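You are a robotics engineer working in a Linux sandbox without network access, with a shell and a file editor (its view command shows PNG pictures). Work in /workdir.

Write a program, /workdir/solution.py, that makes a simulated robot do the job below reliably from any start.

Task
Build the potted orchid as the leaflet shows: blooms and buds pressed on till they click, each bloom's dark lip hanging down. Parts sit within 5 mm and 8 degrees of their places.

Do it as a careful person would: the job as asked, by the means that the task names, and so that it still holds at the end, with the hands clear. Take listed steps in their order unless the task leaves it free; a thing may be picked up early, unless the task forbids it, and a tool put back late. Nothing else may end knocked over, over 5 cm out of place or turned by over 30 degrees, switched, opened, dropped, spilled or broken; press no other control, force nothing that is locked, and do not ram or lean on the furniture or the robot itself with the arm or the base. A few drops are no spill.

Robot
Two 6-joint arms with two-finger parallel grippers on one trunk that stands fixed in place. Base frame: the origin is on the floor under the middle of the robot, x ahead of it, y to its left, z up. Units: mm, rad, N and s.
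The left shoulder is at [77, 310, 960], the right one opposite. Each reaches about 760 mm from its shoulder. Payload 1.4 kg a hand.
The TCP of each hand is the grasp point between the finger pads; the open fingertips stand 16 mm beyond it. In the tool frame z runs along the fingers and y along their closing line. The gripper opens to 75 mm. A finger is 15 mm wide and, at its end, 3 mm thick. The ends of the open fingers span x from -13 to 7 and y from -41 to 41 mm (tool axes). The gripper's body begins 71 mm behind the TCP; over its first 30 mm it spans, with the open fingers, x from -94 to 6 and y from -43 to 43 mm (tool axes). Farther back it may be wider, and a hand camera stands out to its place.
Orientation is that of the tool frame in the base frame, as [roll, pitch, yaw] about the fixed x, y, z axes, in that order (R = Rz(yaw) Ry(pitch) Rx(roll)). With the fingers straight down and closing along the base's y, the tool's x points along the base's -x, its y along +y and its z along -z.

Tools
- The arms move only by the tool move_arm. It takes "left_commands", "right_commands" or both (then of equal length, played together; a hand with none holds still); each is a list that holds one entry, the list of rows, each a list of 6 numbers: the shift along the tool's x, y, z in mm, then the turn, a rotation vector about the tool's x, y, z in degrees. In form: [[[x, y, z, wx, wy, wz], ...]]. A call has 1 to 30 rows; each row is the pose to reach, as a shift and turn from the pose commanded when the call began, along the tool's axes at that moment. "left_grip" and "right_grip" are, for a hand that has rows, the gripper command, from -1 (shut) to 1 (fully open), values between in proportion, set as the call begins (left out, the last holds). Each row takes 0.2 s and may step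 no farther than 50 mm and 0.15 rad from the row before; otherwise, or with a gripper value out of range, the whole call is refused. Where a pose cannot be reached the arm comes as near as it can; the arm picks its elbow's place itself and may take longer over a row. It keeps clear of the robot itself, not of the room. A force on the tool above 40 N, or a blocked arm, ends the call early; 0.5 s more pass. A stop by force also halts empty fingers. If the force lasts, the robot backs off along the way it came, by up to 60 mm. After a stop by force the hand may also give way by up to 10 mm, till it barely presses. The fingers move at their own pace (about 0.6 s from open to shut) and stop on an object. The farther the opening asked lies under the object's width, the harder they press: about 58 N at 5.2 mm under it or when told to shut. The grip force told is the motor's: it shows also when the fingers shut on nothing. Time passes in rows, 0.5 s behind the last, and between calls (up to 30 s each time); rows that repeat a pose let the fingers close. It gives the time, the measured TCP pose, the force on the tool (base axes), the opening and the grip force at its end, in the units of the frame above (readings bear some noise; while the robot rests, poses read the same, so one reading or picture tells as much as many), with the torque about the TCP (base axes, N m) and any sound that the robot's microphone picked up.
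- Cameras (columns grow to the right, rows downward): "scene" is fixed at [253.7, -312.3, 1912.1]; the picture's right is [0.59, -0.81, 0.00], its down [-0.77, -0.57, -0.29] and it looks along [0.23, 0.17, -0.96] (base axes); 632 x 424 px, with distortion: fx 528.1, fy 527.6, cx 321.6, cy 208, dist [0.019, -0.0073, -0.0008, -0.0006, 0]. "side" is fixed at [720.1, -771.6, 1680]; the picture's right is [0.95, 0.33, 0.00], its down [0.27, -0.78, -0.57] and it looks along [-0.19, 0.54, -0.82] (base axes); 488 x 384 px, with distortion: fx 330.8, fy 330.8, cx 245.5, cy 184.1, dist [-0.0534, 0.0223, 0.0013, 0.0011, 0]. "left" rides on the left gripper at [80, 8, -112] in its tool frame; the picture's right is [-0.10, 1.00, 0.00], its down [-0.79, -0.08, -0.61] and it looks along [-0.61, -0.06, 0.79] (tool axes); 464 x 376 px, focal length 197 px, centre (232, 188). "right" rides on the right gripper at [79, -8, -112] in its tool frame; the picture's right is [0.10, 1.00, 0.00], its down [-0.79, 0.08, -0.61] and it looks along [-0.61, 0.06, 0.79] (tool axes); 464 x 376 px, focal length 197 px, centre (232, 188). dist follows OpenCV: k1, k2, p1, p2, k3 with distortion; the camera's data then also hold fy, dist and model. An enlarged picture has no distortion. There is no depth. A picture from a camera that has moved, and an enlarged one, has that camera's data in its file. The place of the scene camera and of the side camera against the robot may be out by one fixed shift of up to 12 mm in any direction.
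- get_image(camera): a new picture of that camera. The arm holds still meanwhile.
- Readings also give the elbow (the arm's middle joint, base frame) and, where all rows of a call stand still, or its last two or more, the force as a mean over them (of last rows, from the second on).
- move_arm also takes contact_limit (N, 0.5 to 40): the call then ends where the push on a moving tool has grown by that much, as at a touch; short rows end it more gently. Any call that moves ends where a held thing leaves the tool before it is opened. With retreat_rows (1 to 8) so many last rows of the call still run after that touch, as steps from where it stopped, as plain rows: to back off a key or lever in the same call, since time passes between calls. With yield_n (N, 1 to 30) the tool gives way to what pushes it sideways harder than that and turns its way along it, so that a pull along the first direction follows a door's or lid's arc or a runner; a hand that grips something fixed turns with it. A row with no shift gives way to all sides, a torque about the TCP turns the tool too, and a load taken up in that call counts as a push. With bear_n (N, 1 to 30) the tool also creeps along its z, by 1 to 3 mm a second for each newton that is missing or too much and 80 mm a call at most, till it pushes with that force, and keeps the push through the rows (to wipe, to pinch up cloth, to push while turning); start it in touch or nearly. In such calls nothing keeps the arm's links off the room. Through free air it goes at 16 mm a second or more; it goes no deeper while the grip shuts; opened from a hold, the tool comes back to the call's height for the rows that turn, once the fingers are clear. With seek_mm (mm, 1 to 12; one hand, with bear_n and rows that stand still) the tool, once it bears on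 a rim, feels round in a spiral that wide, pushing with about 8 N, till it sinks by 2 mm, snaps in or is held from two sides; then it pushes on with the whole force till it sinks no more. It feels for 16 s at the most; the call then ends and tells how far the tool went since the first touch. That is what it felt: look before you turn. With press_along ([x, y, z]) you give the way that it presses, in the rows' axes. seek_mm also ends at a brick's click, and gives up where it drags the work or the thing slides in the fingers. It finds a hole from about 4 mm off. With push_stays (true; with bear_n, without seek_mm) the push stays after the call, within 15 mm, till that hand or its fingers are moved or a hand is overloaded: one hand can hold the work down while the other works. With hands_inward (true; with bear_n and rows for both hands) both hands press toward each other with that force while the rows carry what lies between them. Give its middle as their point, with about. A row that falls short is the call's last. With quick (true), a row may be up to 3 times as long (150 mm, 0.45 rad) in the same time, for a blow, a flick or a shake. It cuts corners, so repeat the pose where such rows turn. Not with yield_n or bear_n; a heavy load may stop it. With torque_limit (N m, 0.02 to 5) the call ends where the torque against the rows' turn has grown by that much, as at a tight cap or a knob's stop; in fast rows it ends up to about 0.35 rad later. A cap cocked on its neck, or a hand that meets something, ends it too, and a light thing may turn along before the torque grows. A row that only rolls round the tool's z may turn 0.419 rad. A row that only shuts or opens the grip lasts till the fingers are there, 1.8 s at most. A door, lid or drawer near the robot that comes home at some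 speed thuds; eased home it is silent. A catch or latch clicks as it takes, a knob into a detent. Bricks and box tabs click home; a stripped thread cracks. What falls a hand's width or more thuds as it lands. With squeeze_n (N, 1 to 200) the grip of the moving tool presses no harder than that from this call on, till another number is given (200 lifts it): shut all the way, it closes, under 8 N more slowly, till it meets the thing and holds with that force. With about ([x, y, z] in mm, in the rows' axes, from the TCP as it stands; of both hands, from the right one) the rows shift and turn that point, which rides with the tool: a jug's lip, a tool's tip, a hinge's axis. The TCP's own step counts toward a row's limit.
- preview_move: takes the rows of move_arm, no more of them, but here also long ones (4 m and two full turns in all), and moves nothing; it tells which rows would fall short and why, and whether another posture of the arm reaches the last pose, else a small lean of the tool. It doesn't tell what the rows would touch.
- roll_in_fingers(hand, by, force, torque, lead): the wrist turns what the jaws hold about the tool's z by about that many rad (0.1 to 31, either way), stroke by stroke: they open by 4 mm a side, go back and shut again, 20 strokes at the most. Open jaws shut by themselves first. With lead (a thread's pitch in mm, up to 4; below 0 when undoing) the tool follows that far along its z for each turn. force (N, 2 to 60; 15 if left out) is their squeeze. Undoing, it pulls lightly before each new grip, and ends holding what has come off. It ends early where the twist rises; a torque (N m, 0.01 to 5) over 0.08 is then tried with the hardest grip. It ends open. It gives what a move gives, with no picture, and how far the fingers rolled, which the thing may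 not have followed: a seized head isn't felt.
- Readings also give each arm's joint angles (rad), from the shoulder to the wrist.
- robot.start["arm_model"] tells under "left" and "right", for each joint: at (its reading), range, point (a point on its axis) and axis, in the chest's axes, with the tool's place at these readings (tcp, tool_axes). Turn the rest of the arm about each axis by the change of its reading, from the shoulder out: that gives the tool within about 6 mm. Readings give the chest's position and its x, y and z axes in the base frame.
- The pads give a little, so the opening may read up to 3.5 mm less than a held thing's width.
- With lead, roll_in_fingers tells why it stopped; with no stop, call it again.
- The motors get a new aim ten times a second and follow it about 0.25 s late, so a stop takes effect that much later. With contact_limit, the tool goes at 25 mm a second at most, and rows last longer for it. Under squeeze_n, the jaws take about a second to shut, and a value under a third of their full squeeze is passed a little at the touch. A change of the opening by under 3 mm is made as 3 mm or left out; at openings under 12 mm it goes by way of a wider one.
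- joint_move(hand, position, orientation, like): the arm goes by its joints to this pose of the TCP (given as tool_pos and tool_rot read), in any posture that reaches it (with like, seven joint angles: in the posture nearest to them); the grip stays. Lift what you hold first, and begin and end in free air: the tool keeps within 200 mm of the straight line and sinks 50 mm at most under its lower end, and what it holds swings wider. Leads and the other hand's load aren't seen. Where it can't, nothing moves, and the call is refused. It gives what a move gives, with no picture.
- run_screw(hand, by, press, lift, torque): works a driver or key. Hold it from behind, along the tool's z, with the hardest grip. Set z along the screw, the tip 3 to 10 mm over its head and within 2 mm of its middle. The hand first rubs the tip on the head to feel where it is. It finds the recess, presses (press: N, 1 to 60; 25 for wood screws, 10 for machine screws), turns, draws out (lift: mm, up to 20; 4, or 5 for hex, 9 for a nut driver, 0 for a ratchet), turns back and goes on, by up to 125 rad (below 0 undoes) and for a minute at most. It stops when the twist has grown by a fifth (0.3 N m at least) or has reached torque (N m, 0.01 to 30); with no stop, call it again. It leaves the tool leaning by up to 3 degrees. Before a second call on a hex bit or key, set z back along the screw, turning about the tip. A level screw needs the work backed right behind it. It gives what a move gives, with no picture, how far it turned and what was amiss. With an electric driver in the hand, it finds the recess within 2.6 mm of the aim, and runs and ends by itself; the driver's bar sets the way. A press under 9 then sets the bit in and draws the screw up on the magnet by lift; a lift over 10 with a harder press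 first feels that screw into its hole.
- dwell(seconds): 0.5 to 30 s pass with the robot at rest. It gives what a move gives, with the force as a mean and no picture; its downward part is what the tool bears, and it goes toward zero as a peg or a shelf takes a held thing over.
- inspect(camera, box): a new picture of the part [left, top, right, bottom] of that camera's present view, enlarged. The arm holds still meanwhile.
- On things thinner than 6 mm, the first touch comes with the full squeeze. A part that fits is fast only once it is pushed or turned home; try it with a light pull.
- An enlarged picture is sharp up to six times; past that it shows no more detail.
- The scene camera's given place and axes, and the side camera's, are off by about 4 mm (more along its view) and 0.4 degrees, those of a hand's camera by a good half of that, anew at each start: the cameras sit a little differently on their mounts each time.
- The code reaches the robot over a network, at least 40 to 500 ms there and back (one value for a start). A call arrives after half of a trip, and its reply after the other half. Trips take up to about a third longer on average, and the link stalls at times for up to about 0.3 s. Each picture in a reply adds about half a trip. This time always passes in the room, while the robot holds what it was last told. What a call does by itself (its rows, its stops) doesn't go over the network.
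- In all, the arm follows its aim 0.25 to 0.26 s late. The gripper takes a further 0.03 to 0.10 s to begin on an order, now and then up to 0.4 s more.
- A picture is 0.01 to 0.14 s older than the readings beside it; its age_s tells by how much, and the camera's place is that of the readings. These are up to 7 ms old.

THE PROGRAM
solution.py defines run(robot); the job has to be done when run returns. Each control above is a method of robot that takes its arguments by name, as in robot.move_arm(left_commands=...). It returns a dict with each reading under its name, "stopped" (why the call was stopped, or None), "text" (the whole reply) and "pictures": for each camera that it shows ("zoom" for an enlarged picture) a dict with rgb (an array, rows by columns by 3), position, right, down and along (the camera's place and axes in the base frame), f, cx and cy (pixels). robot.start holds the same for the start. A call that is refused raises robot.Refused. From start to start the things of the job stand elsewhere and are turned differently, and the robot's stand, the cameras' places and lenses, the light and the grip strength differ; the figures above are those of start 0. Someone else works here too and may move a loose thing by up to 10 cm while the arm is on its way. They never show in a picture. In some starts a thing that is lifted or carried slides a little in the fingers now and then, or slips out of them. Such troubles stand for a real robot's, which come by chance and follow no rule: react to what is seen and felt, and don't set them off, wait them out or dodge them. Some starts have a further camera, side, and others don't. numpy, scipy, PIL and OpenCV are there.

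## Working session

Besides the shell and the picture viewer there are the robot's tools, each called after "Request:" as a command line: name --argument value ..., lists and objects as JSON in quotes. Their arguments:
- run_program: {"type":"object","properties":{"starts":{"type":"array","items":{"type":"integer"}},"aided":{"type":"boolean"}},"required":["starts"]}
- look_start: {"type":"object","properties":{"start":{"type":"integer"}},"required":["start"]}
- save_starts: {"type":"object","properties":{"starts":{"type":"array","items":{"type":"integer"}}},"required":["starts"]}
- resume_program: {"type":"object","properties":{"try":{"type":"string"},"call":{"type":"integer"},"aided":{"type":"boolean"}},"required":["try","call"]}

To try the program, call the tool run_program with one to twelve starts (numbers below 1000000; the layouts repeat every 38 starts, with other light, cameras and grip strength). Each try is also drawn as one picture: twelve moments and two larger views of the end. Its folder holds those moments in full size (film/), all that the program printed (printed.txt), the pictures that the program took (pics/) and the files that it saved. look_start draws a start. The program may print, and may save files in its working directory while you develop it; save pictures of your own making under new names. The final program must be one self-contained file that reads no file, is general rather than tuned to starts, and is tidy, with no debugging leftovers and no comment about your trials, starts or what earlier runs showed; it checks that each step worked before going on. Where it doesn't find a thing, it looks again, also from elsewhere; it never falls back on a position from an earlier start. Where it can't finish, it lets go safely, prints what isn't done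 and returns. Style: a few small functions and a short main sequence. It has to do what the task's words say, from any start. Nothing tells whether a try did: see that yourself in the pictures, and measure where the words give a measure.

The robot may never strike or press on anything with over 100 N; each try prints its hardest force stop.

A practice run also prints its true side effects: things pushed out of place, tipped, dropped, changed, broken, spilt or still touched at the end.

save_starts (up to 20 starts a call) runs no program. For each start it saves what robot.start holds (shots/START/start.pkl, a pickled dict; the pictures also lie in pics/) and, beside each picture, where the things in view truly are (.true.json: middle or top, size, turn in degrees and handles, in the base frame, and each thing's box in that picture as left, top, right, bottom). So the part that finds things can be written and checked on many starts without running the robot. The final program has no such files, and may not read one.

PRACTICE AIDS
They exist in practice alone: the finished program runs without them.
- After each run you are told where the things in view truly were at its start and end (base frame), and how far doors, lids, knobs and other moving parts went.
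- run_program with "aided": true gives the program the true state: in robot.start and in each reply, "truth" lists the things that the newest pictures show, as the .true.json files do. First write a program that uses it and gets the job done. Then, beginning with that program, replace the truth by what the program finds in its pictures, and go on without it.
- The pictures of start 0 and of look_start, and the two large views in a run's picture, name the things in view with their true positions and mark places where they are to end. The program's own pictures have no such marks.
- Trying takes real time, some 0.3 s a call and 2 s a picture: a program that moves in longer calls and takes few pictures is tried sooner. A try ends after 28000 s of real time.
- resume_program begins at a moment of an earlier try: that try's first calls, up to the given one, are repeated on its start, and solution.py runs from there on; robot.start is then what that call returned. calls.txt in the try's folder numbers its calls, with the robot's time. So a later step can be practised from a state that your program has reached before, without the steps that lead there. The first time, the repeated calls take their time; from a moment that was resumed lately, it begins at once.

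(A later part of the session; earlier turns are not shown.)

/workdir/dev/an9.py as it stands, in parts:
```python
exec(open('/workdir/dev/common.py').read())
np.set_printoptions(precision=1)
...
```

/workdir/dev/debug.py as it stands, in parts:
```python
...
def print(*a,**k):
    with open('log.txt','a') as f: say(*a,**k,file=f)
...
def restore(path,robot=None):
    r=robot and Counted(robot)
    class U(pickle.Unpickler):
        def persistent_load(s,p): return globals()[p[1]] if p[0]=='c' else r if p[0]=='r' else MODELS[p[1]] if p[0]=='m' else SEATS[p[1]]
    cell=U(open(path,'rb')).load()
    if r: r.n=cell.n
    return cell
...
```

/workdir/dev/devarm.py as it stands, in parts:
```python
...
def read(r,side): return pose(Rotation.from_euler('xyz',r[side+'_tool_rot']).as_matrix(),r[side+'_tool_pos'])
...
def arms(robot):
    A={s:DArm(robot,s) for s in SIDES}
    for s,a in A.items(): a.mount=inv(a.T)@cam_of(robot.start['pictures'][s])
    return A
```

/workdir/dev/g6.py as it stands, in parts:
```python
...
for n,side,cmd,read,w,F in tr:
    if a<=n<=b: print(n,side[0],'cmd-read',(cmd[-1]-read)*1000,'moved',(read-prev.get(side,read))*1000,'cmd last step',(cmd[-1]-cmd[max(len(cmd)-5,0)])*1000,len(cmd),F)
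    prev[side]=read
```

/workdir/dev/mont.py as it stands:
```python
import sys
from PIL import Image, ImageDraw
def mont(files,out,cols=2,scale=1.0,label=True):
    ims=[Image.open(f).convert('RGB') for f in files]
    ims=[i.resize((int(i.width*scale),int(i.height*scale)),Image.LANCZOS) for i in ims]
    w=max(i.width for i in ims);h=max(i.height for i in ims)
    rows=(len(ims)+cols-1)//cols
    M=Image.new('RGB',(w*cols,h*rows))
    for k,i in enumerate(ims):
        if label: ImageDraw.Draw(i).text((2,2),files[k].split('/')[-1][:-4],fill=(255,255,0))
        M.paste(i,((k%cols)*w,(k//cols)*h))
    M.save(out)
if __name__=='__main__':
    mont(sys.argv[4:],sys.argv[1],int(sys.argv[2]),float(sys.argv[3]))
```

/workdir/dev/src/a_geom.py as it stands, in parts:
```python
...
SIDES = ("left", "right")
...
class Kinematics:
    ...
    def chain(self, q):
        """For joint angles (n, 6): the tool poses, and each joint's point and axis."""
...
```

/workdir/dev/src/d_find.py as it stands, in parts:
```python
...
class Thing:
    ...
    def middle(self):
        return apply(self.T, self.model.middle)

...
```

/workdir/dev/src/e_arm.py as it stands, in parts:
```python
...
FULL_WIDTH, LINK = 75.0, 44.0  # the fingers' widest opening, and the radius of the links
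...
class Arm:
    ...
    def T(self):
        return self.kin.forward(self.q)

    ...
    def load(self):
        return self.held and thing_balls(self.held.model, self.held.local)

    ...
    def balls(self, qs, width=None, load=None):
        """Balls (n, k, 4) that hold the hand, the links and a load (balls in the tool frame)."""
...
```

```bash
cd /workdir && cat dev/lg.sh dev/hook.py dev/debug.py && for n in 2 5 9 11; do echo == $n; grep -n -E "^[0-9]* *(build_step|place_pot|make_room|withdraw|review|calibrate|prepare):|Trouble|TROUBLE" runs/038_start$n/log.txt | cut -c1-170 | head -40; done
```

```text
#!/bin/bash
# compact log: dev/lg.sh RUN_DIR [from-regex]
awk -v pat="${2:-.}" '$0~pat{f=1} f' /workdir/runs/$1/log.txt | sed 's/^ *//' | awk '
/offset/{printf "(%s %s %s) ", $3,$4,$5; next}
/ approach (left|right)/{printf "A "; next}
/wiggle/{f=$4; gsub(/[(),]|np.float64/,"",f); printf "W%s ", (f+0>0?f+0:""); next}
/ enter /{printf "E "; next}
/locate True/{next}
/check_hold|release|watch|-> True|-> T\[|-> S\[|choose_pot|find_stop| grasp |check_seat|-> \[[0-9-]/{next}
/ shut /{printf "shut%s=%s ",$4,$7; next}
/ take /{sub(/tcp in thing/,""); printf "%s ",$0; next}
/CHECKPOINT/{printf "\n# %s call %s t %s real %s", $2,$4,$6,$12; next}
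/build_step #|Traceback|  File|^File|\^\^|~~/{next}
/TXT/{printf "<%s %s %s %s> ",$3,$4,$5,$6; next}
/examine|put_in/{printf "%s %s %s ",$1,$2,$3; next}
{printf "\n%s ", substr($0,1,140)}'; echo


DEPTH=[0]
def brief(a):
    if isinstance(a,Arm): return a.side
    if isinstance(a,Thing): return '%s@%s'%(a.kind,a.middle.round().astype(int))
    if isinstance(a,Seat): return '#%d %s'%(SEATS.index(a),a.kind)
    if isinstance(a,(list,tuple)) and len(a)<4: return '['+','.join(filter(None,map(brief,a)))+']'
    if isinstance(a,(str,int,bool,np.integer,np.bool_)): return str(a)
    if isinstance(a,float): return '%.1f'%a
    if isinstance(a,np.ndarray) and a.shape==(4,4): return 'T%s'%a[:3,3].round()
    if isinstance(a,Station): return 'S%s'%a.poses[0,:3,3].round()
    return ''
def note(*a): print(' '*DEPTH[0]+'[%d|%d]'%(R[0].n,R[0].last['t']),*a)
def traced(name,result=False):
    f=globals()[name]
    @functools.wraps(f)
    def g(*a,**k):
        note(name,*filter(None,map(brief,a))); DEPTH[0]+=1; c=time.process_time()
        try:
            r=f(*a,**k)
            if result: note('->',brief(r),'cpu %.1f'%(time.process_time()-c))
            return r
        except Trouble as e:
            if not getattr(e,'told',0): note('TROUBLE',e); e.told=1
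            raise
        finally: DEPTH[0]-=1
    globals()[name]=g
for _n in 'calibrate place_pot make_room build_step review free_hands search sweep examine grasp check_hold lay_down move_aside drag_pot put_in regrip release hand_over ease_off'.split(): traced(_n)
for _n in 'choose_pot_place find_stopover find_meeting find_spare_place pinch check_seat watch'.split(): traced(_n,True)
_refine=refine; LAST=[None]
def refine(estimates):
    LAST[0]=_refine(estimates); return LAST[0]
_locate=locate
def locate(cell,things,views):
    before=[t.T for t in things]; name='f%04d'%R[0].n
    if KEEP:
        with open(name+'.pk','wb') as f: _P(f).dump(([(t.kind,t.T,brief(t.parent)) for t in cell.things],[cell.things.index(t) for t in things],[(np.clip(v.rgb*120,0,255).astype(np.uint8),v.f,v.centre,v.camera,v.depth.astype(np.float16),v.doubt) for v in views],[(a.T,a.width) for a in cell.arms]))
    ok=_locate(cell,things,views); es=cell.estimates(things,views)
    last=LAST[0] if len(LAST[0])==len(things) and ok and np.allclose(LAST[0][0].T,things[0].T) else fit(es,(3,))
    save_fit(last,name)
    note('locate',ok,*['%s %.2f %s'%(t.kind,e.share,rel(b,t.T).round(1)) for t,e,b in zip(things,last,before)])
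    return ok
KEEP=False
_offset=Seat.offset
def _off(s,thing,base):
    r=_offset(s,thing,base); note('   offset %.1f %.1f %.1fdeg'%r,rel(base.T@s.T,thing.T).round(1)); return r
Seat.offset=_off
_grip=Arm.grip
def _g(s,width,force=200):
    _grip(s,width,force)
    if not width: note('shut',s.side,force,'N width',s.width)
Arm.grip=_g
def _moved(name):
    f=getattr(Arm,name)
    def g(s,T,*a,**k):
        f(s,T,*a,**k); note(name,s.side,a[2:3] if name=='wiggle' else '','miss',(s.T[:3,3]-T[:3,3]).round(1),'%.1fdeg'%gap(s.T,T)[1],'F',R[0].last[s.side+'_contact_force'])
    setattr(Arm,name,g)
for _n in 'approach wiggle enter'.split(): _moved(_n)
_take=Arm.take
def _t(s,thing):
    _take(s,thing); note('take',s.side,thing.kind,'tcp in thing',inv(thing.local)[:3,3].round(1),'z',inv(thing.local)[:3,2],'y',inv(thing.local)[:3,1],'tilt %.0f'%angle(s.T[:3,2],-Z))
Arm.take=_t
_attempt=attempt
def attempt(cell,step,*details,**k):
    CELL[0]=cell; checkpoint(cell,'c_'+step.__name__+''.join('%02d'%SEATS.index(d) for d in details)+'b'*os.path.exists('c_review.pkl'))
    return _attempt(cell,step,*details,**k)
CELL=[None]
def guarded(f,*a):
    try: f(*a)
    except Exception: print(traceback.format_exc()); say(traceback.format_exc()[-600:])
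    say('done',len(CELL[0].done),'troubles',LIMIT['seen'],'calls',R[0].n,'t',R[0].last['t'],'pics',R[0].pics,'cpu',round(time.process_time()),'real',round(time.time()-T00))
_run=run
def run(robot): guarded(_run,Counted(robot))
LIMIT=dict(troubles=10,real=5400,seen=0)
_recover=free_hands
def free_hands(cell):
    LIMIT['seen']+=1
    if LIMIT['seen']>LIMIT['troubles']: checkpoint(cell,'c_end'); raise RuntimeError('too many troubles')
    _recover(cell)
_attempt2=attempt
def attempt(cell,step,*details,**k):
    if time.time()-T00>LIMIT['real']: checkpoint(cell,'c_end'); raise RuntimeError('time')
    return _attempt2(cell,step,*details,**k)
TRACE=[]
_send=Arm.send
def _s(s,poses,**k):
    try: _send(s,poses,**k)
    finally: TRACE.append((R[0].n,s.side,s.nominal.inverse(np.array(poses))[0].astype(np.float32),s.read,s.width,R[0].last[s.side+'_contact_force']))
Arm.send=_s
_guarded=guarded
def guarded(f,*a):
    _guarded(f,*a); pickle.dump(TRACE,open('trace.pkl','wb'))


# ================= dev only
import pickle,time,json,os,traceback
from PIL import Image
np.set_printoptions(precision=2,suppress=True,linewidth=200)
say=print
def print(*a,**k):
    with open('log.txt','a') as f: say(*a,**k,file=f)
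class Counted:
    def __init__(s,robot,n=0): s.r=robot; s.n=n; s.start=robot.start; s.Refused=robot.Refused; s.truth=robot.start.get('truth'); s.last=robot.start; s.pics=0; R[0]=s
    def __getattr__(s,name):
        def f(**k):
            r=getattr(s.r,name)(**k); s.n+=1; s.last=r if 't' in r and name!='inspect' else s.last; s.pics+=name=='inspect'
            if r.get('truth') and r['pictures']: s.truth=r['truth']
            for line in r['text'].split('\n'):
                if name!='inspect' and not line.startswith(('t:','left_','right_','chest')) and 'joints allow' not in line and line.strip(): print('  [%d] TXT'%s.n,line[:200])
            return r
        return f
R=[None]
class _P(pickle.Pickler):
    def persistent_id(s,o):
        if isinstance(o,type) and globals().get(o.__name__) is o and not o.__module__.startswith(('scipy','numpy','PIL')): return ('c',o.__name__)
        if isinstance(o,Counted): return ('r',0)
        if isinstance(o,Model):
            for k,m in MODELS.items():
                if m is o: return ('m',k)
        if isinstance(o,Seat): return ('s',SEATS.index(o))
def checkpoint(cell,name,extra=None):
    cell.extra=extra; cell.n=cell.robot.n; lenses=cell.lenses
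    cell.lenses={k:dict(v,rgb=np.zeros((*v['rgb'].shape[:2],0),np.uint8)) for k,v in lenses.items()}
    with open(name+'.pkl','wb') as f: _P(f).dump(cell)
    cell.lenses=lenses
    print('CHECKPOINT',name,'call',cell.n,'t',round(cell.robot.last['t']),'pics',cell.robot.pics,'cpu',round(time.process_time()),'real',round(time.time()-T00))
T00=time.time()
def restore(path,robot=None):
    r=robot and Counted(robot)
    class U(pickle.Unpickler):
        def persistent_load(s,p): return globals()[p[1]] if p[0]=='c' else r if p[0]=='r' else MODELS[p[1]] if p[0]=='m' else SEATS[p[1]]
    cell=U(open(path,'rb')).load()
    if r: r.n=cell.n
    return cell
def overlay(estimates,j):
    view=estimates[0].views[j]; img=np.clip(view.rgb*150,0,255).astype(np.uint8).copy()
    for e,col in zip(estimates,((255,255,0),(0,255,255),(255,0,0))):
        a,n,c=outline(e.views[j],e.model,e.T,4)
        for x,y in np.round(e.views[j].project(apply(e.T,a))).astype(int):
            if 0<=x<img.shape[1] and 0<=y<img.shape[0]: img[y,x]=col
    cv2.putText(img,' '.join('%.2f'%e.share for e in estimates),(3,14),0,0.5,(255,255,0),1)
    return img
def save_fit(estimates,name):
    ims=[overlay(estimates,j) for j in range(len(estimates[0].views))]; h=max(i.shape[0] for i in ims)
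    Image.fromarray(np.concatenate([np.pad(i,((0,h-i.shape[0]),(0,0),(0,0))) for i in ims],1)).save(name+'.jpg',quality=85)
def rel(A,B): return twist(inv(A)@B)*[1,1,1,57.3,57.3,57.3]
def snap(cell,arm,point,radius,name):
    v=cell.photo(arm,point,radius); Image.fromarray(np.clip(v.rgb*150,0,255).astype(np.uint8)).save(name+'.jpg',quality=88); return v
== 2
35:   [101|235] TROUBLE the fingers missed a long leaf
36:place_pot: the fingers missed a long leaf
51:   [136|292] TROUBLE the fingers missed a long leaf
52:place_pot: the fingers missed a long leaf
67:   [171|351] TROUBLE the fingers missed a long leaf
68:place_pot: the fingers missed a long leaf
83:   [206|413] TROUBLE the fingers missed a long leaf
84:place_pot: the fingers missed a long leaf
106:   [223|477] TROUBLE a long leaf isn't in the hand
107:build_step: a long leaf isn't in the hand
666:  [916|1829] TROUBLE the right arm fell short: out of reach
667:build_step: the right arm fell short: out of reach
675:  [918|1835] TROUBLE the right arm fell short: out of reach
709:   [981|1960] TROUBLE a bud isn't in the hand
710:build_step: a bud isn't in the hand
835:  [1194|2288] TROUBLE the bud doesn't go in
836:build_step: the bud doesn't go in
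876:   [1255|2392] TROUBLE no hand gets to pinch the bud
1000:  [1424|2667] TROUBLE the short spike doesn't go in
1001:build_step: the short spike doesn't go in
1006:  [1426|2669] TROUBLE a short spike isn't in the hand
1347:  [1923|3760] TROUBLE no bud is left on the table
1348:build_step: no bud is left on the table
1353:  [1978|3869] TROUBLE no bud is left on the table
1354:build_step: no bud is left on the table
1359:  [2033|3978] TROUBLE no bud is left on the table
1360:build_step: no bud is left on the table
== 5
30:  [96|253] TROUBLE the left arm fell short: out of reach
31:build_step: the left arm fell short: out of reach
134:  [229|474] TROUBLE the right arm fell short: out of reach
135:build_step: the right arm fell short: out of reach
252:  [371|708] TROUBLE the long leaf doesn't go in
253:build_step: the long leaf doesn't go in
387:   [525|1003] TROUBLE the hands can't pass a short leaf on
388:build_step: the hands can't pass a short leaf on
412:   [556|1071] TROUBLE the hands can't pass a short leaf on
413:build_step: the hands can't pass a short leaf on
437:   [584|1119] TROUBLE the hands can't pass a short leaf on
438:build_step: the hands can't pass a short leaf on
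462:   [612|1171] TROUBLE the hands can't pass a short leaf on
463:build_step: the hands can't pass a short leaf on
1028:  [1287|2552] TROUBLE the fingers missed a bloom
1029:build_step: the fingers missed a bloom
1173:  [1465|2928] TROUBLE the left arm fell short: out of reach
1174:build_step: the left arm fell short: out of reach
1182:  [1468|2933] TROUBLE the left arm fell short: out of reach
1185: [1470|2935] TROUBLE the left arm fell short: out of reach
1186:build_step: the left arm fell short: out of reach
1194:  [1473|2942] TROUBLE the left arm fell short: out of reach
1197: [1475|2944] TROUBLE the left arm fell short: out of reach
1198:build_step: the left arm fell short: out of reach
== 9
52:   [117|280] TROUBLE the hands can't pass a long leaf on
53:build_step: the hands can't pass a long leaf on
744:   [941|1980] TROUBLE the right arm has no free way
766: [963|2008] TROUBLE the bloom isn't in its seat
767:build_step: the bloom isn't in its seat
798:   [1018|2097] TROUBLE no hand gets to pinch the bloom
847:  [1081|2230] TROUBLE the fingers missed a bloom
848:build_step: the fingers missed a bloom
854:  [1106|2257] TROUBLE a bloom isn't where it was
855:build_step: a bloom isn't where it was
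922:  [1248|2549] TROUBLE no bloom is left on the table
923:build_step: no bloom is left on the table
928:  [1314|2662] TROUBLE no bloom is left on the table
929:build_step: no bloom is left on the table
934:  [1379|2772] TROUBLE no bloom is left on the table
935:build_step: no bloom is left on the table
940:  [1445|2884] TROUBLE no bloom is left on the table
941:build_step: no bloom is left on the table
972:   [1479|2967] TROUBLE the hands can't pass a bud on
973:build_step: the hands can't pass a bud on
1180:  [1676|3386] TROUBLE no bloom is left on the table
1181:build_step: no bloom is left on the table
1186:  [1742|3497] TROUBLE no bloom is left on the table
1187:build_step: no bloom is left on the table
1192:  [1808|3607] TROUBLE no bloom is left on the table
1193:build_step: no bloom is left on the table
== 11
96:  [172|499] TROUBLE the right arm fell short: out of reach
97:build_step: the right arm fell short: out of reach
207:  [300|802] TROUBLE the fingers missed a short leaf
208:build_step: the fingers missed a short leaf
216:  [326|850] TROUBLE a short leaf isn't where it was
217:build_step: a short leaf isn't where it was
281:  [462|1158] TROUBLE no short leaf is left on the table
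282:build_step: no short leaf is left on the table
292:   [523|1307] TROUBLE a short leaf isn't where it was
293:build_step: a short leaf isn't where it was
298:  [594|1470] TROUBLE no short leaf is left on the table
299:build_step: no short leaf is left on the table
304:  [665|1634] TROUBLE no short leaf is left on the table
305:build_step: no short leaf is left on the table
824:   [1291|3235] TROUBLE a place is beyond the right arm's reach
922:  [1407|3556] TROUBLE the fingers missed a bloom
923:build_step: the fingers missed a bloom
1009:    [1520|3853] TROUBLE a bud isn't in the hand
1010:build_step: a bud isn't in the hand
1052:   [1599|4026] TROUBLE the right arm fell short: out of reach
1069: [1614|4059] TROUBLE the bud isn't in its seat
1070:build_step: the bud isn't in its seat
1256: [1743|4402] TROUBLE no grasp takes a short leaf to its place
1257:build_step: no grasp takes a short leaf to its place
1261: [1765|4431] TROUBLE no grasp takes a short leaf to its place
1262:build_step: no grasp takes a short leaf to its place
```

```bash
cd /workdir && sed -n 18,110p runs/038_start2/log.txt | cut -c1-210; ls runs/038_start2 | grep -v '^f' | head -50
```

```text
   [79|190] take right bloom tcp in thing [ 3.4 -0.3 17.7] z [-0.64  0.38 -0.67] y [-0.51 -0.86 -0.  ] tilt 48
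  [80|193] check_hold right
   [81|193] locate True bloom 0.69 [ 0.8 -0.5 -0.4 -0.1  0.2 -0.2]
  [81|193] lay_down right T[394. 241. 748.]
   [82|199] check_hold right
    [83|199] locate True bloom 0.67 [ 0.1 -0.   0.   0.2 -0.  -0.4]
   [86|205] enter right  miss [4.4 6.  3.7] 1.8deg F [-6.2, -8.4, 4.9]
   [86|205] release right
 [88|208] find_stopover long leaf@[387 -66 755] S[ 438. -109.  794.] [pot@[438 -75 780],long leaf@[438  15 821]]
  [88|208] -> [20.0,S[ 490. -507.  750.]] cpu 5.6
 [88|208] move_aside long leaf@[387 -66 755] S[ 490. -507.  750.]
  [88|208] examine right long leaf@[387 -66 755] T[409. -69. 779.]
   [92|221] locate True long leaf 0.73 [ 0.7  2.   0.2 -2.6  0.7 -2.3]
  [92|221] grasp right long leaf@[386 -67 754] 2579
   [96|228] approach right  miss [-1.   0.7  0.8] 0.4deg F [-4.8, -5.3, 2.3]
   [97|230] enter right  miss [ 0.4 -0.6 -0.8] 0.2deg F [-4.5, -4.9, 2.3]
   [99|232] shut right 35 N width 7.6
   [101|235] TROUBLE the fingers missed a long leaf
place_pot: the fingers missed a long leaf
[101|235] free_hands
[101|235] search
[122|254] place_pot
 [122|254] choose_pot_place
  [122|254] -> T[438. -75. 740.] cpu 8.1
 [122|254] find_stopover long leaf@[393 -66 755] S[ 438. -109.  794.] [pot@[438 -75 780],long leaf@[438  15 821]]
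  [122|254] -> [20.0,S[ 498. -448.  750.]] cpu 3.1
 [122|254] move_aside long leaf@[393 -66 755] S[ 498. -448.  750.]
  [122|254] examine right long leaf@[393 -66 755] T[403. -94. 777.]
   [126|275] locate True long leaf 0.65 [-1.6 -0.1 -3.6 -0.6 -0.5 -0.2]
  [126|275] grasp right long leaf@[391 -63 754] 2757
   [131|285] approach right  miss [-0.8 -0.6  0.5] 0.2deg F [-2.3, -3.8, 5.0]
   [132|287] enter right  miss [ 0.3 -0.2 -0.7] 0.3deg F [-1.8, -3.2, 4.5]
   [134|289] shut right 35 N width 6.5
   [136|292] TROUBLE the fingers missed a long leaf
place_pot: the fingers missed a long leaf
[136|292] free_hands
[136|292] search
[158|315] place_pot
 [158|315] choose_pot_place
  [158|315] -> T[438. -75. 740.] cpu 8.4
 [158|315] find_stopover long leaf@[395 -63 755] S[ 438. -109.  794.] [pot@[438 -75 780],long leaf@[438  15 821]]
  [158|315] -> [20.0,S[ 490. -443.  750.]] cpu 3.2
 [158|315] move_aside long leaf@[395 -63 755] S[ 490. -443.  750.]
  [158|315] examine right long leaf@[395 -63 755] T[406. -87. 779.]
   [162|337] locate True long leaf 0.77 [ 1.   0.6 -2.9 -1.3 -0.3 -1.2]
  [162|337] grasp right long leaf@[392 -63 754] 2743
   [166|344] approach right  miss [-0.3 -0.1  1. ] 0.3deg F [-5.4, -4.5, 3.0]
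   [167|346] enter right  miss [ 0.5 -0.  -0.5] 0.2deg F [-5.3, -3.9, 2.0]
   [169|348] shut right 35 N width 6.8
   [171|351] TROUBLE the fingers missed a long leaf
place_pot: the fingers missed a long leaf
[171|351] free_hands
[171|351] search
[193|375] place_pot
 [193|375] choose_pot_place
  [193|375] -> T[438. -75. 740.] cpu 8.6
 [193|375] find_stopover long leaf@[394 -61 755] S[ 438. -109.  794.] [pot@[438 -75 780],long leaf@[438  15 821]]
  [193|375] -> [20.0,S[ 516. -452.  750.]] cpu 3.2
 [193|375] move_aside long leaf@[394 -61 755] S[ 516. -452.  750.]
  [193|375] examine right long leaf@[394 -61 755] T[400. -89. 777.]
   [197|398] locate True long leaf 0.59 [-1.1 -0.5 -3.4 -0.9 -0.8 -1.1]
  [197|398] grasp right long leaf@[393 -58 755] 2757
   [201|405] approach right  miss [-0.1 -0.9 -0.1] 0.1deg F [-1.3, -3.8, 4.1]
   [202|407] enter right  miss [ 1.   1.5 -0.3] 0.1deg F [-2.1, -3.0, 3.8]
   [204|409] shut right 35 N width 6.8
   [206|413] TROUBLE the fingers missed a long leaf
place_pot: the fingers missed a long leaf
CHECKPOINT c_make_room call 206 t 413 pics 104 cpu 102 real 497
[206|413] make_room
CHECKPOINT c_build_step00 call 206 t 413 pics 104 cpu 123 real 518
[206|413] build_step #0 long leaf
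 [206|413] find_stopover long leaf@[386  88 768] S[491.  31. 794.]
  [206|413] -> [1.5,S[ 369. -520.  740.]] cpu 2.1
 [206|413] examine left long leaf@[393 -58 755] T[402. -83. 779.]
  [211|454] locate True long leaf 0.73 [-1.6  1.6  7.4  0.1  4.2 -1.2]
 [211|454] grasp left long leaf@[395 -60 756] 2751
  [214|459] approach left  miss [-0.2 -0.6 -1.3] 0.1deg F [-1.4, -0.3, 2.6]
  [215|461] enter left  miss [-0.1 -0.3 -0.2] 0.3deg F [0.1, -1.4, 2.8]
  [217|463] shut left 35 N width 5.9
  [217|463] take left long leaf tcp in thing [ 77.6 -17.   50.8] z [-0.57  0.81  0.11] y [-0.2  -0.   -0.98] tilt 36
 [218|466] check_hold left
  [219|466] locate True long leaf 0.53 [-0.3 -0.4  1.7  0.5  0.3  1.6]
 [219|466] hand_over left S[491.  31. 794.]
  [219|466] find_meeting left S[491.  31. 794.]
   [219|466] -> [T[422. 232. 982.],157] cpu 0.2
  [221|475] check_hold left
   [222|475] locate False long leaf 0.40 [ 0.  0.  0. -0.  0.  0.]
  [223] TXT heard: thud
   [223|477] TROUBLE a long leaf isn't in the hand
build_step: a long leaf isn't in the hand
[223|477] free_hands
[223|477] search
[244|496] build_step #0 long leaf
c_build_step00.pkl
c_build_step01.pkl
c_build_step02.pkl
c_build_step03.pkl
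c_build_step04.pkl
c_build_step05.pkl
c_build_step06.pkl
c_build_step07.pkl
c_build_step08.pkl
c_build_step09.pkl
c_build_step10.pkl
c_build_step11.pkl
c_build_step12.pkl
c_build_step13.pkl
c_build_step14.pkl
c_build_step15.pkl
c_build_step16.pkl
c_build_step17.pkl
c_build_step18.pkl
c_calibrate.pkl
c_end.pkl
c_make_room.pkl
c_place_pot.pkl
c_prepare.pkl
calls.txt
log.txt
pics
printed.txt
solution.py
trace.pkl
```

```bash
cd /workdir && cat dev/src/b_models.py && python dev/mont.py /tmp/m.png 2 0.8 runs/038_start2/f0092.jpg runs/038_start2/f0126.jpg runs/038_start2/f0211.jpg runs/038_start2/f0219.jpg
```

```text
# ---------------------------------------------------------------- the things

TABLE, TABLE_SIZE = 740.0, (680, 1180)

COLOURS = {
    "leaf": lambda r, g, b: (g - np.maximum(r, b)) / (g + 0.05) * 5 - 0.3,
    "stem": lambda r, g, b: np.minimum((g - b) * 6 - 0.3 * (g + 0.05), (g - r) * 5 + 0.7 * (g + 0.05)) / (g + 0.05),
    "soil": lambda r, g, b: np.minimum((g - b) * 4 - 0.4, (g - 0.92 * r) * 16),
    "slot": lambda r, g, b: 1 - (g - b) * 3.5,
    "petal": lambda r, g, b: (np.minimum(r, 1.5 * b) - g - np.maximum(g - b, 0) * 3) / (r + 0.1) * 4 - 0.25,
    "hub": lambda r, g, b: (np.minimum(r, 1.1 * b) - g) / (g + 0.05) * 9 - 0.3,
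    "lip": lambda r, g, b: np.minimum(r - 2.6 * g, 3 * (r - 1.3 * b)) / (r + 0.08) * 2.5,
    "lobe": lambda r, g, b: np.minimum(g - 1.9 * b, 3 * (r - g)) / (g + 0.08) * 2.5,
    "column": lambda r, g, b: np.minimum(g - 0.68 * r, b - 0.45 * r) / (r + 0.08) * 5,
    "bud": lambda r, g, b: np.minimum((g - b) * 5 - 0.6 * (g + 0.05), (g - r) * 7 + 0.9 * (g + 0.05)) / (g + 0.05),
    "wood": lambda r, g, b: np.minimum(r - g, g - b) / (r + 0.1) * 16 - 0.4,
    "finger": lambda r, g, b: 2.2 - (r + g + b) * 1.2,
}


class Model:
    """A rigid thing as convex pieces, each of one colour; those of other colours than COLOURS aren't looked for."""

    def __init__(self, pieces, covers=({}, {})):
        self.vertices = np.concatenate([np.asarray(v, float) for v, _ in pieces])
        ends = np.cumsum([len(v) for v, _ in pieces])
        self.pieces = [(np.arange(e - len(v), e), colour) for e, (v, colour) in zip(ends, pieces)]
        self.colours = list(dict.fromkeys(colour for _, colour in pieces if colour in COLOURS))
        self.covers = covers  # which colours hide which, seen from the side of +z and from that of -z
        self.middle = (self.vertices.min(0) + self.vertices.max(0)) / 2
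        self.radius = np.linalg.norm(self.vertices - self.middle, axis=1).max()
        self.skins, self.spacing = {}, 12 if self.radius > 200 else 1.5 if self.radius < 30 else 2.5

    def skin(self, spacing):
        """Points on the surface, about that far apart."""
        if spacing not in self.skins:
            points = []
            for piece, _ in self.pieces:
                corners = self.vertices[piece][ConvexHull(self.vertices[piece], qhull_options="QJ").simplices]
                n = int(np.linalg.norm(corners - np.roll(corners, 1, 1), axis=2).max() / spacing * 1.5) + 1
                shares = np.array([(i, j, n - i - j) for i in range(n + 1) for j in range(n + 1 - i)]) / n
                points.append((shares @ corners).reshape(-1, 3))
            points = np.concatenate(points)
            self.skins[spacing] = points[np.unique(np.round(points / spacing) @ [1, 1e3, 1e6], return_index=True)[1]]
        return self.skins[spacing]


def box(xs, ys, zs):
    return np.array([(x, y, z) for x in xs for y in ys for z in zs], float)


def ring(centre, axis, radius, n=10):
    T = frame(axis, np.array([0.31, 0.57, 0.76]), centre)
    a = np.arange(n) * 2 * np.pi / n
    return apply(T, np.c_[np.cos(a), np.sin(a), 0 * a] * radius)


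def rod(a, b, radius, n=12):
    a, b = np.asarray(a, float), np.asarray(b, float)
    return np.r_[ring(a, b - a, radius, n), ring(b, b - a, radius, n)]


def lathe(heights, radii):
    return np.concatenate([ring((0, 0, z), Z, r, 16) for z, r in zip(heights, radii)])


def slab(length, width, height):
    return Model([(box([-width / 2, width / 2], [-length / 2, length / 2], [0, height]), "wood")])


def pot_walls():
    return [(apply(turn(Z, a), box([46.5, 50.5], [-50.5, 50.5], [0, 79])), "rim") for a in range(0, 360, 90)]


def pot_model():
    """Origin under the middle; the spikes' slots lie along y."""
    slots = [(0, 34, 8.78, 4.28), (0, 14, 4.79, 6.76), (28, 0, 4.28, 8.78)]
    pieces = [(box([s * x - a, s * x + a], [s * y - b, s * y + b], [SOIL]), "slot") for x, y, a, b in slots for s in (1, -1)]
    return Model([(box([-46, 46], [-46, 46], [SOIL]), "soil")] + pieces + pot_walls(), ({"soil": ["slot", "rim"]}, {}))


def blade(x0, length, heights, widths):
    """Points along a leaf's midrib, the normals there, and the half widths."""
    s = np.array([0, .07, .15, .25, .35, .45, .55, .65, .74, .82, .89, .94, .98, 1])
    rib = np.c_[x0 + length * s, 0 * s, np.polyval(heights, s)]
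    return rib, np.cross(unit(np.gradient(rib, s, axis=0)), Y), PchipInterpolator([0, .15, .35, .55, .74, .89, .98, 1], widths)(s)


def leaf_model(rib, normal, half):
    """Origin at the foot of the tang; z up the tang, x toward the blade's tip."""
    pieces = [(np.r_[box([-2.5, 2.5], [-7, 7], [2, 36.5]), box([-1.5, 1.5], [-6, 6], [0])], "leaf")]
    for side in (Y, -Y):
        edge = rib + np.outer(half, side)
        cuts = np.stack([rib + normal, rib - normal, edge + 0.8 * normal, edge], 1)
        pieces += [(np.r_[a, b], "leaf") for a, b in zip(cuts, cuts[1:])]
    return Model(pieces)


def stem_line(foot, length, heading):
    """A spike's stem, from the top of its tang to its tip."""
    a = np.polyval(heading, (np.arange(160) + 0.5) / 160)
    return np.cumsum(np.r_[[[0, foot, 0]], np.c_[np.sin(a), np.cos(a), 0 * a] * length / 160], 0)


def spike_model(stem, pegs):
    """Origin at the foot of the tang; y up the tang, z along the pegs."""
    pieces = [(np.r_[box([-5, 5], [3, stem[0, 1]], [-3, 3]), box([-3.9, 3.9], [0], [-1.9, 1.9])], "stem")]
    rings = [ring(p, d, 3.05) for p, d in zip(stem[::8], np.gradient(stem, axis=0)[::8])]
    pieces += [(np.r_[a, b], "stem") for a, b in zip(rings, rings[1:])]
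    for x, y, root in pegs:
        pieces.append((rod([x, y, -2.8], [x, y, COLLAR], 4.78), "stem"))
        pieces.append((lathe([COLLAR, PEG_TIP - 2, PEG_TIP], [1.95, 1.95, 1.3]) + [x, y, 0], "stem"))
        if root:
            pieces.append((rod(stem[root], [x, y, -0.5], 2.1), "stem"))
    return Model(pieces)


def petal(heading, r0, r1, width, egg, point, z0, z1, bow, cup, roll=0.0, aside=0.0):
    a = np.arange(20) * np.pi / 10
    u = np.r_[(1 - np.cos(a)) / 2, 0.5]
    v = np.r_[np.sin(a) * (1 - egg * np.cos(a) + point * np.cos(a) ** 2), 0]
    height = z0 + (z1 - z0) * u + 4 * bow * u * (1 - u) + cup * v * v + roll * v
    return apply(turn(Z, heading), np.c_[r0 + (r1 - r0) * u, aside + width * v, height])


def bloom_model():
    """Origin at the mouth of the socket; z toward the face, the lip toward -y."""
    pairs = [(petal(13.99, 1.9, 22.49, 12.22, 0.21, 0, 13.51, 15.83, -2.32, 2.67, 0.18, -0.05), "petal"),
             (petal(-48.18, 0.11, 21.95, 7.52, 0.08, -0.26, 9.98, 13.42, 1.56, -0.9, 0.08, 0.05), "petal"),
             (petal(-41.79, 1.02, 6.99, 2.94, 0.13, 0.08, 14.03, 19.54, 0.18, -0.38, 0.34, 0.39), "lobe")]
    pieces = [(v * [side, 1, 1], colour) for v, colour in pairs for side in (1, -1)]
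    pieces += [(petal(90, 0.82, 21.92, 7.45, 0.07, -0.26, 10.41, 14.0, 1.33, -0.81), "petal"),
               (petal(-90, 2.25, 13.91, 5.47, -0.05, -0.07, 14.81, 19.82, 1.49, -1.06), "lip"),
               (lathe([14.05, 14.6, 15.6, 16.7, 17.7, 18.3], [0.57, 1.56, 2.13, 2.13, 1.56, 0.57]) + 0.94 * Y, "column"),
               (lathe([0, 10], [5, 5]), "hub"), (lathe([11.5, 14.5], [21, 21]), None)]
    return Model(pieces, ({"petal": ["lip", "lobe", "column"], "lip": ["lobe", "column"], "lobe": ["column"], "hub": ["petal"]},
                          dict.fromkeys(["lip", "lobe", "column", "hub"], ["petal"])))


def bud_model():
    """Origin at the mouth of the socket; z toward the tip."""
    heights = 10.3 + 16.7 * np.array([0, .08, .2, .35, .5, .65, .8, .92, 1])
    return Model([(lathe([0, 11.3], [5, 5]), "bud"), (lathe(heights, [5.19, 5, 7.32, 7.7, 7.55, 7, 5.11, 2.13, 0.1]), "bud")])


def leaflet_model():
    """An A3 board on a prop. Origin at the middle of its foot; it leans toward +x."""
    return Model([(np.r_[box([0, 200], [-210, 210], [0]), box([150], [-210, 210], [257])], None)])


FINGER = np.array([  # z, x from, x to, inner face, thickness at the edge, thickness at the rib
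    (16, -2.27, 4.33, -0.06, 0.01, 0.25), (14.5, -4.79, 6.62, -0.02, 1.63, 2.86), (0, -17.73, 6.36, 0.02, 3.3, 5.61),
    (-12, -28.42, 6.53, 0.76, 3.58, 6.93), (-28, -42.91, 6.66, 0.91, 8.04, 13.38), (-42, -62.45, 6.68, 1.81, 10.33, 18.33),
    (-52, -88.5, 6.87, 2.32, 10.16, 21.45), (-58, -94, 7, 2, 12, 29), (-71, -94, 7, 2, 12, 29)])
PALM = Model([(box([-94, 10], [-52, 52], [-110, -66]), None)])


def gripper_model(width):
    """The fingers at that opening and the body, in the tool frame."""
    pieces = [(PALM.vertices, None)]
    for side in (1, -1):
        cuts = [np.array([(b, y, z), (a, y, z), (a, y + edge, z), (max(a, b - 6), y + rib, z), (b, y + rib, z)])
                for z, a, b, y, edge, rib in FINGER]
        pieces += [((np.r_[a, b] + Y * width / 2) * [1, side, 1], "finger" if b[0, 2] > -45 else None) for a, b in zip(cuts, cuts[1:])]
    return Model(pieces)


SOIL, COLLAR, PEG_TIP = 75.0, 4.2, 13.0
STEMS = {"tall spike": stem_line(42.98, 277.25, [-1.851, 2.127, -2.308, 0.076]),
         "short spike": stem_line(42.51, 244.48, [1.804, -2.034, 2.244, -0.04])}
PEGS = {"tall spike": [(-38.56, 114.23, 45), (-17.52, 163.92, 62), (-71.62, 157.88, 81), (-68.49, 211.59, 98),
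                       (-114.44, 184.11, 115), (-138.1, 233.82, 133), (-177.3, 207.05, 0)],
        "short spike": [(42.12, 109.62, 50), (25.03, 160.72, 70), (77.72, 148.42, 90), (83.5, 201.95, 110),
                        (123.19, 165.83, 130), (160.46, 183.96, 0)]}
BLADES = {"long leaf": blade(-1.89, 116.35, [22.94, -101.31, 79.59, 36.9], [4.52, 11.04, 17.4, 19.87, 18.06, 12.53, 5.49, 1.36]),
          "short leaf": blade(-1.47, 76.44, [25.09, -105.57, 82.04, 35.29], [3.58, 10.09, 15.08, 16.95, 15.32, 10.43, 4.05, 0.2])}
MODELS = {
    "pot": pot_model(), "walls": Model(pot_walls()), "bloom": bloom_model(), "bud": bud_model(), "leaflet": leaflet_model(),
    **{name: leaf_model(*BLADES[name]) for name in BLADES},
    "rack": slab(249, 72, 17), "board": slab(259, 103, 8), "pad": slab(223, 138, 11),
    **{name: spike_model(STEMS[name], PEGS[name]) for name in STEMS}}
```

View /tmp/m.png

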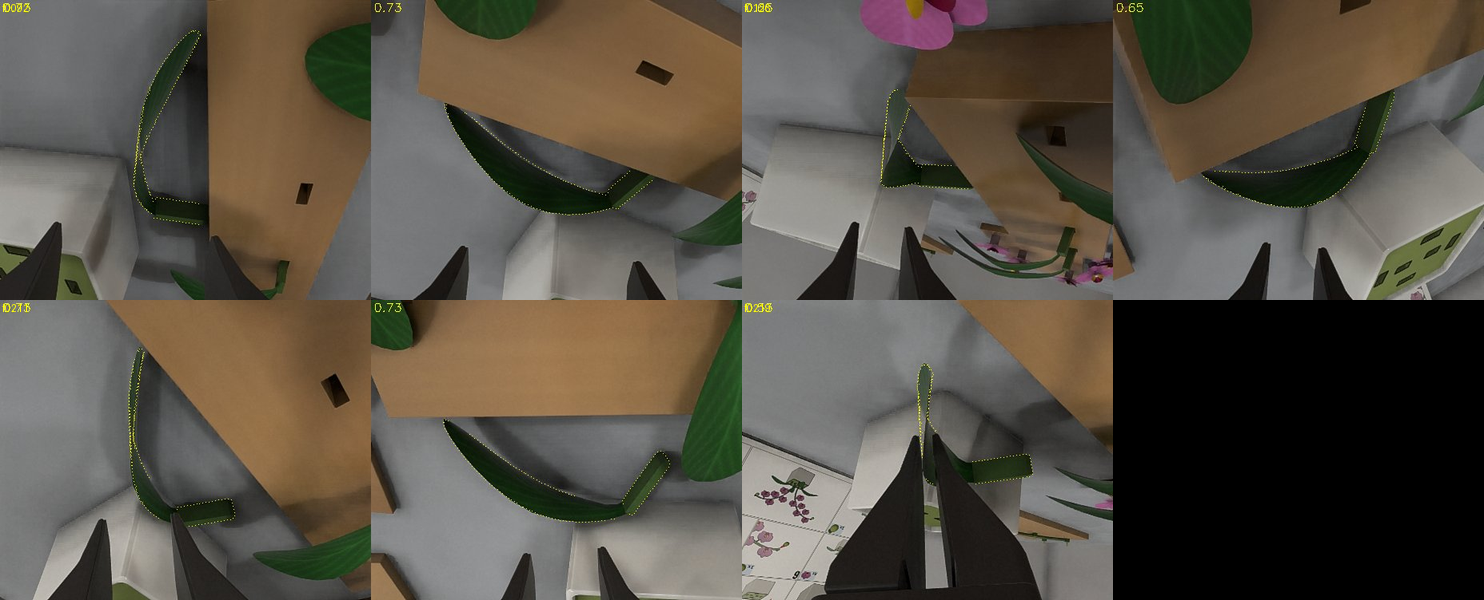

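```bash
cd /workdir && sed -n 1018,1034p runs/038_start5/log.txt | cut -c1-210; echo; sed -n 836,858p runs/038_start9/log.txt | cut -c1-210; echo; sed -n 912,932p runs/038_start11/log.txt | cut -c1-210; echo; sed -n 196,218p runs/038_start11/log.txt | cut -c1-210
```

```text
 [1270|2508] examine right bloom@[ 292 -261  758] T[ 293. -256.  766.]
  [1277|2533] locate True bloom 0.95 [-5.9  5.3  2.5  0.1  1.4  0.4]
 [1277|2533] grasp right bloom@[ 286 -265  760] 2545
  [1280|2539] approach right  miss [-0.9  1.1  1.1] 0.3deg F [-0.6, 1.7, 2.8]
  [1281] TXT the right forearm leant on something, up to 17 N
  [1282] TXT the right forearm leant on something, up to 20 N
  [1283] TXT the right forearm leant on something, up to 24 N
  [1283|2543] enter right  miss [ 7.3 10.3  3.5] 3.6deg F [-6.3, 4.7, 12.0]
  [1284] TXT the right forearm leant on something, up to 25 N
  [1285|2549] shut right 20 N width 0.0
  [1287|2552] TROUBLE the fingers missed a bloom
build_step: the fingers missed a bloom
[1287|2552] free_hands
[1287|2552] search
[1297|2559] build_step #16 bloom
 [1297|2559] examine right bloom@[ 313 -475  750] T[ 318. -469.  762.]
  [1301|2572] locate True bloom 0.96 [-10.1   1.9   2.4  -0.1   1.5   0.1]

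  [1058|2173] lay_down right T[399. 108. 740.]
   [1060|2186] check_hold right
    [1061|2186] locate True bloom 0.79 [ 0.6 -0.7 -4.1 -0.2  0.3  0.1]
   [1064|2191] enter right  miss [2.5 2.8 2.7] 1.1deg F [-1.8, -1.0, 5.5]
   [1064|2191] release right
 [1066|2194] examine left bloom@[402 110 753] T[402. 112. 764.]
  [1072|2213] locate True bloom 0.97 [ 1.5 -3.1 -3.2 -2.2 -1.1 -0.4]
 [1072|2213] grasp left bloom@[399 111 750] 2163
  [1076|2221] approach left  miss [ 0.4 -0.4  0.4] 0.3deg F [-0.5, -1.0, 3.0]
  [1077|2223] enter left  miss [-0.3  0.3  0.1] 0.3deg F [-0.3, -1.3, 2.4]
  [1079|2227] shut left 20 N width 0.0
  [1081|2230] TROUBLE the fingers missed a bloom
build_step: the fingers missed a bloom
[1081|2230] free_hands
[1081|2230] search
[1102|2245] build_step #16 bloom
 [1102|2245] examine left bloom@[399 111 750] T[399. 113. 760.]
  [1106|2257] locate False bloom 0.00 [ 0.  0.  0. -0. -0. -0.]
  [1106|2257] TROUBLE a bloom isn't where it was
build_step: a bloom isn't where it was
[1106|2257] free_hands
[1106|2257] search
[1128|2277] build_step #16 bloom

  [1400|3542] approach left  miss [ 4.2 -3.6  5.1] 1.5deg F [-0.3, 1.6, 4.5]
  [1401] TXT the left forearm leant on something, up to 10 N
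  [1402] TXT the left forearm leant on something, up to 10 N
  [1403] TXT the left forearm leant on something, up to 10 N
  [1403|3547] enter left  miss [ 16.2 -15.8  16.2] 5.3deg F [-3.6, 2.2, 8.5]
  [1404] TXT the left forearm leant on something, up to 11 N
  [1405] TXT the left forearm leant on something, up to 8 N
  [1405|3552] shut left 20 N width 0.0
  [1406] TXT the left forearm leant on something, up to 11 N
  [1407] TXT the left forearm leant on something, up to 8 N
  [1407|3556] TROUBLE the fingers missed a bloom
build_step: the fingers missed a bloom
[1407|3556] free_hands
[1407|3556] search
[1429|3583] build_step #17 bloom
 [1429|3583] find_stopover bloom@[390  62 773] S[ 476. -178.  948.]
  [1429|3583] -> [0.2,S[445. 422. 748.]] cpu 8.3
 [1429|3583] move_aside bloom@[390  62 773] S[445. 422. 748.]
  [1429|3583] examine left bloom@[390  62 773] T[389.  61. 784.]
   [1433|3614] locate True bloom 0.91 [ 0.3  0.5  0.4 -0.1  0.4  0.1]
  [1433|3614] grasp left bloom@[390  61 774] 2415

  [287|765]    offset 0.1 0.6 2.7deg [ 0.  -0.1  0.6 -0.4  2.7 -0.1]
  [287|765] -> [0.6,2.7] cpu 0.2
CHECKPOINT c_build_step02 call 287 t 766 pics 107 cpu 97 real 886
[287|765] build_step #2 short leaf
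 [287|765] examine right short leaf@[329 -50 753] T[308. -61. 771.]
  [292|784] locate True short leaf 0.58 [-0.5  2.9  6.   2.2 -0.6 -0.9]
 [292|784] grasp right short leaf@[323 -52 755] 2468
  [295|793] approach right  miss [ 0.1  0.4 -1. ] 0.2deg F [0.8, -0.4, 3.2]
  [296|795] enter right  miss [-0.4 -0.4  0.9] 0.1deg F [-0.2, -0.7, 2.2]
  [298|798] shut right 35 N width 7.8
  [300] TXT heard: thud, thud, thud
  [300|802] TROUBLE the fingers missed a short leaf
build_step: the fingers missed a short leaf
[300|802] free_hands
[300|802] search
[322|828] build_step #2 short leaf
 [322|828] find_stopover short leaf@[323 -52 755] S[510. -43. 794.]
  [322|828] -> [1.7,S[495. 355. 742.]] cpu 2.2
 [322|828] examine right short leaf@[323 -52 755] T[302. -63. 773.]
  [326|850] locate False short leaf 0.00 [ 0.  0.  0.  0. -0.  0.]
  [326|850] TROUBLE a short leaf isn't where it was
build_step: a short leaf isn't where it was
[326|850] free_hands
```

```bash
cd /workdir && grep -h "leant\|struck\|hit " runs/03[2-9]*/log.txt | sed 's/.*TXT//; s/up to.*//' | sort | uniq -c; grep -n "leant" runs/03[2-9]*/log.txt | cut -c1-140 | awk -F: '{print $1,$3}' | head -40; sed -n 895,912p runs/038_start11/log.txt | cut -c1-200
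cat > /tmp/t11.py <<'EOF'
exec(open('/workdir/dev/common.py').read())
for run,ck,n in (('038_start5','c_build_step16',1283),('038_start11','c_build_step17',1403)):
    cell=restore(f'/workdir/runs/{run}/{ck}.pkl'); tr=pickle.load(open(f'/workdir/runs/{run}/trace.pkl','rb'))
    for row in tr:
        if n-3<=row[0]<=n:
            arm=cell.arms[SIDES.index(row[1])]; q=row[3]+arm.offsets; T,p,ax=arm.kin.chain(q)
            print(row[0],row[1],'q',q,'cmd-read',row[2][-1]-row[3]); 
    print(p[0].round()); print(T[0].round(2)); print('eye',(T[0]@arm.mount)[:3,3].round(), 'table',cell.table, 'range',arm.kin.range.T)
    b=arm.balls(q)[0]; L=b[b[:,3]==LINK]; print(L.round()[:,:3].T)
    print([(t.kind,t.middle.round()) for t in cell.things if np.linalg.norm(t.middle-T[0,:3,3])<300])
EOF
OMP_NUM_THREADS=1 python /tmp/t11.py
```

```text
     11  the left forearm leant on something, 
      4  the right forearm leant on something, 
runs/038_start11/log.txt   [1401] TXT the left forearm leant on something, up to 10 N
runs/038_start11/log.txt   [1402] TXT the left forearm leant on something, up to 10 N
runs/038_start11/log.txt   [1403] TXT the left forearm leant on something, up to 10 N
runs/038_start11/log.txt   [1404] TXT the left forearm leant on something, up to 11 N
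runs/038_start11/log.txt   [1405] TXT the left forearm leant on something, up to 8 N
runs/038_start11/log.txt   [1406] TXT the left forearm leant on something, up to 11 N
runs/038_start11/log.txt   [1407] TXT the left forearm leant on something, up to 8 N
runs/038_start11/log.txt   [1436] TXT the left forearm leant on something, up to 5 N
runs/038_start11/log.txt   [1437] TXT the left forearm leant on something, up to 6 N
runs/038_start11/log.txt   [1438] TXT the left forearm leant on something, up to 8 N
runs/038_start11/log.txt   [1439] TXT the left forearm leant on something, up to 8 N
runs/038_start5/log.txt   [1281] TXT the right forearm leant on something, up to 17 N
runs/038_start5/log.txt   [1282] TXT the right forearm leant on something, up to 20 N
runs/038_start5/log.txt   [1283] TXT the right forearm leant on something, up to 24 N
runs/038_start5/log.txt   [1284] TXT the right forearm leant on something, up to 25 N
  [1367|3425] examine right bloom@[ 505 -453  750] T[ 505. -453.  761.]
   [1371|3445] locate True bloom 0.96 [-7.8 -6.3  1.  -0.8  1.4 -0. ]
  [1371|3445] grasp right bloom@[ 501 -462  751] 3135
   [1375|3455] approach right  miss [-0.5 -1.1  0. ] 0.3deg F [1.0, 1.0, 3.0]
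   [1376|3458] enter right  miss [ 0.1  1.9 -0.1] 0.3deg F [-0.1, 1.6, 2.7]
   [1378|3461] shut right 20 N width 42.6
   [1378|3461] take right bloom tcp in thing [ 0.7  2.3 19.1] z [-0.24 -0.2  -0.95] y [ 0.64 -0.76 -0.01] tilt 19
  [1379|3464] check_hold right
   [1380|3464] locate True bloom 0.89 [ 0.1  0.1 -0.5  0.3 -0.   0. ]
  [1380|3464] lay_down right T[388.  60. 757.]
   [1383|3486] check_hold right
    [1384|3486] locate True bloom 0.90 [-0.  -0.  -0.1  0.  -0.  -0.1]
   [1387|3493] enter right  miss [-0.3  2.   6.7] 0.8deg F [-0.5, -0.6, 8.9]
   [1387|3493] release right
 [1389|3497] examine left bloom@[388  62 774] T[388.  63. 785.]
  [1395|3525] locate True bloom 0.96 [-0.7  0.8 -0.9 -1.4 -0.9 -0.5]
 [1395|3525] grasp left bloom@[390  62 773] 2996
  [1400|3542] approach left  miss [ 4.2 -3.6  5.1] 1.5deg F [-0.3, 1.6, 4.5]
1280 right q [ 0.62  0.67  2.13  0.81  2.04 -0.75] cmd-read [-0.01  0.02  0.01 -0.02  0.02 -0.02]
1281 right q [ 0.61  0.67  2.16  0.71  2.05 -0.78] cmd-read [-0.04  0.05  0.01 -0.03  0.02 -0.01]
1282 right q [ 0.61  0.67  2.17  0.7   2.06 -0.8 ] cmd-read [-0.04  0.06  0.02 -0.03  0.02 -0.01]
1283 right q [ 0.61  0.67  2.18  0.68  2.06 -0.8 ] cmd-read [-0.05  0.07  0.02 -0.03  0.02 -0.01]
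[[  64. -287.  920.]
 [  80. -275.  961.]
 [ 212. -179. 1168.]
 [ 316. -103.  952.]
 [ 324.  -97.  868.]
 [ 294. -139.  854.]]
[[  -0.05   -1.      0.01  294.01]
 [  -0.82    0.03   -0.57 -250.15]
 [   0.57   -0.04   -0.82  771.99]
 [   0.      0.      0.      1.  ]]
eye [ 296. -251.  911.] table [[ 204.01 -568.13]
 [ 884.01  611.87]] range [[-2.58 -1.54  0.03 -1.54  0.03 -2.06]
 [ 3.02  2.06  3.05  1.54  3.11  2.06]]
[[ 159.  186.  212.  282.  249.  276.  286.  296.  306.  316.  320.  324.  310.]
 [-218. -198. -179. -162. -117. -132. -125. -118. -110. -103. -100.  -97. -107.]
 [1086. 1127. 1168. 1155. 1155. 1115. 1074. 1033.  993.  952.  910.  868.  875.]]
[('pad', array([ 535., -363.,  746.])), ('board', array([ 327., -267.,  744.])), ('rack', array([285.,  11., 749.])), ('pot', array([464., -79., 777.])), ('long leaf', array([ 464., -170.,  816.])), ('bloom', array([ 453., -166.,  933.])), ('bloom', array([ 452., -131.,  894.])), ('bloom', array([ 292., -261.,  758.])), ('bloom', array([ 449., -113.,  945.])), ('bloom', array([ 313., -475.,  750.])), ('short spike', array([ 462., -169.,  887.])), ('short leaf', array([308., -90., 768.])), ('short leaf', array([399., -79., 817.])), ('bud', array([ 242., -372.,  747.]))]
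1400 left q [ 0.7   0.76  1.46  0.86  1.46 -1.05] cmd-read [0.01 0.05 0.02 0.01 0.02 0.01]
1401 left q [ 0.7   0.77  1.47  0.79  1.47 -1.05] cmd-read [0.01 0.08 0.03 0.02 0.01 0.01]
1402 left q [ 0.71  0.78  1.47  0.78  1.47 -1.05] cmd-read [0.01 0.08 0.04 0.03 0.01 0.01]
1403 left q [ 0.71  0.78  1.47  0.76  1.47 -1.05] cmd-read [0.   0.08 0.04 0.03 0.01 0.01]
[[  47.  309.  927.]
 [  62.  296.  968.]
 [ 205.  178. 1155.]
 [ 383.   34. 1049.]
 [ 421.    3.  980.]
 [ 392.   22.  940.]]
[[  0.17   0.98   0.04 404.62]
 [  0.97  -0.16  -0.16  44.67]
 [ -0.15   0.07  -0.99 804.57]
 [  0.     0.     0.     1.  ]]
eye [420. 135. 900.] table [[ 308.03 -530.08]
 [ 988.03  649.92]] range [[-2.58 -1.54  0.03 -1.54  0.03 -2.06]
 [ 3.02  2.06  3.05  1.54  3.11  2.06]]
[[ 148.  177.  205.  236.  271.  280.  305.  331.  357.  383.  402.  421.  435.]
 [ 225.  202.  178.  117.  160.  117.   97.   76.   55.   34.   18.    3.   -8.]
 [1080. 1118. 1155. 1182. 1182. 1155. 1128. 1102. 1075. 1049. 1014.  980.  983.]]
[('board', array([ 416., -231.,  744.])), ('rack', array([387.,  57., 748.])), ('pot', array([480., -38., 779.])), ('long leaf', array([484.,  53., 818.])), ('long leaf', array([ 477., -129.,  819.])), ('short leaf', array([545., -39., 818.])), ('bloom', array([481., 101., 961.])), ('bloom', array([473.,   4., 943.])), ('bloom', array([467., -97., 892.])), ('bloom', array([477.,  55., 989.])), ('bloom', array([ 484.,  126., 1010.])), ('bloom', array([477.,  58., 936.])), ('bloom', array([474.,  24., 892.])), ('bloom', array([461., -80., 943.])), ('bloom', array([ 468., -132.,  931.])), ('bloom', array([ 468., -138.,  985.])), ('tall spike', array([487.,  73., 896.])), ('short spike', array([ 477., -135.,  885.])), ('bud', array([484., 164., 983.]))]
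```

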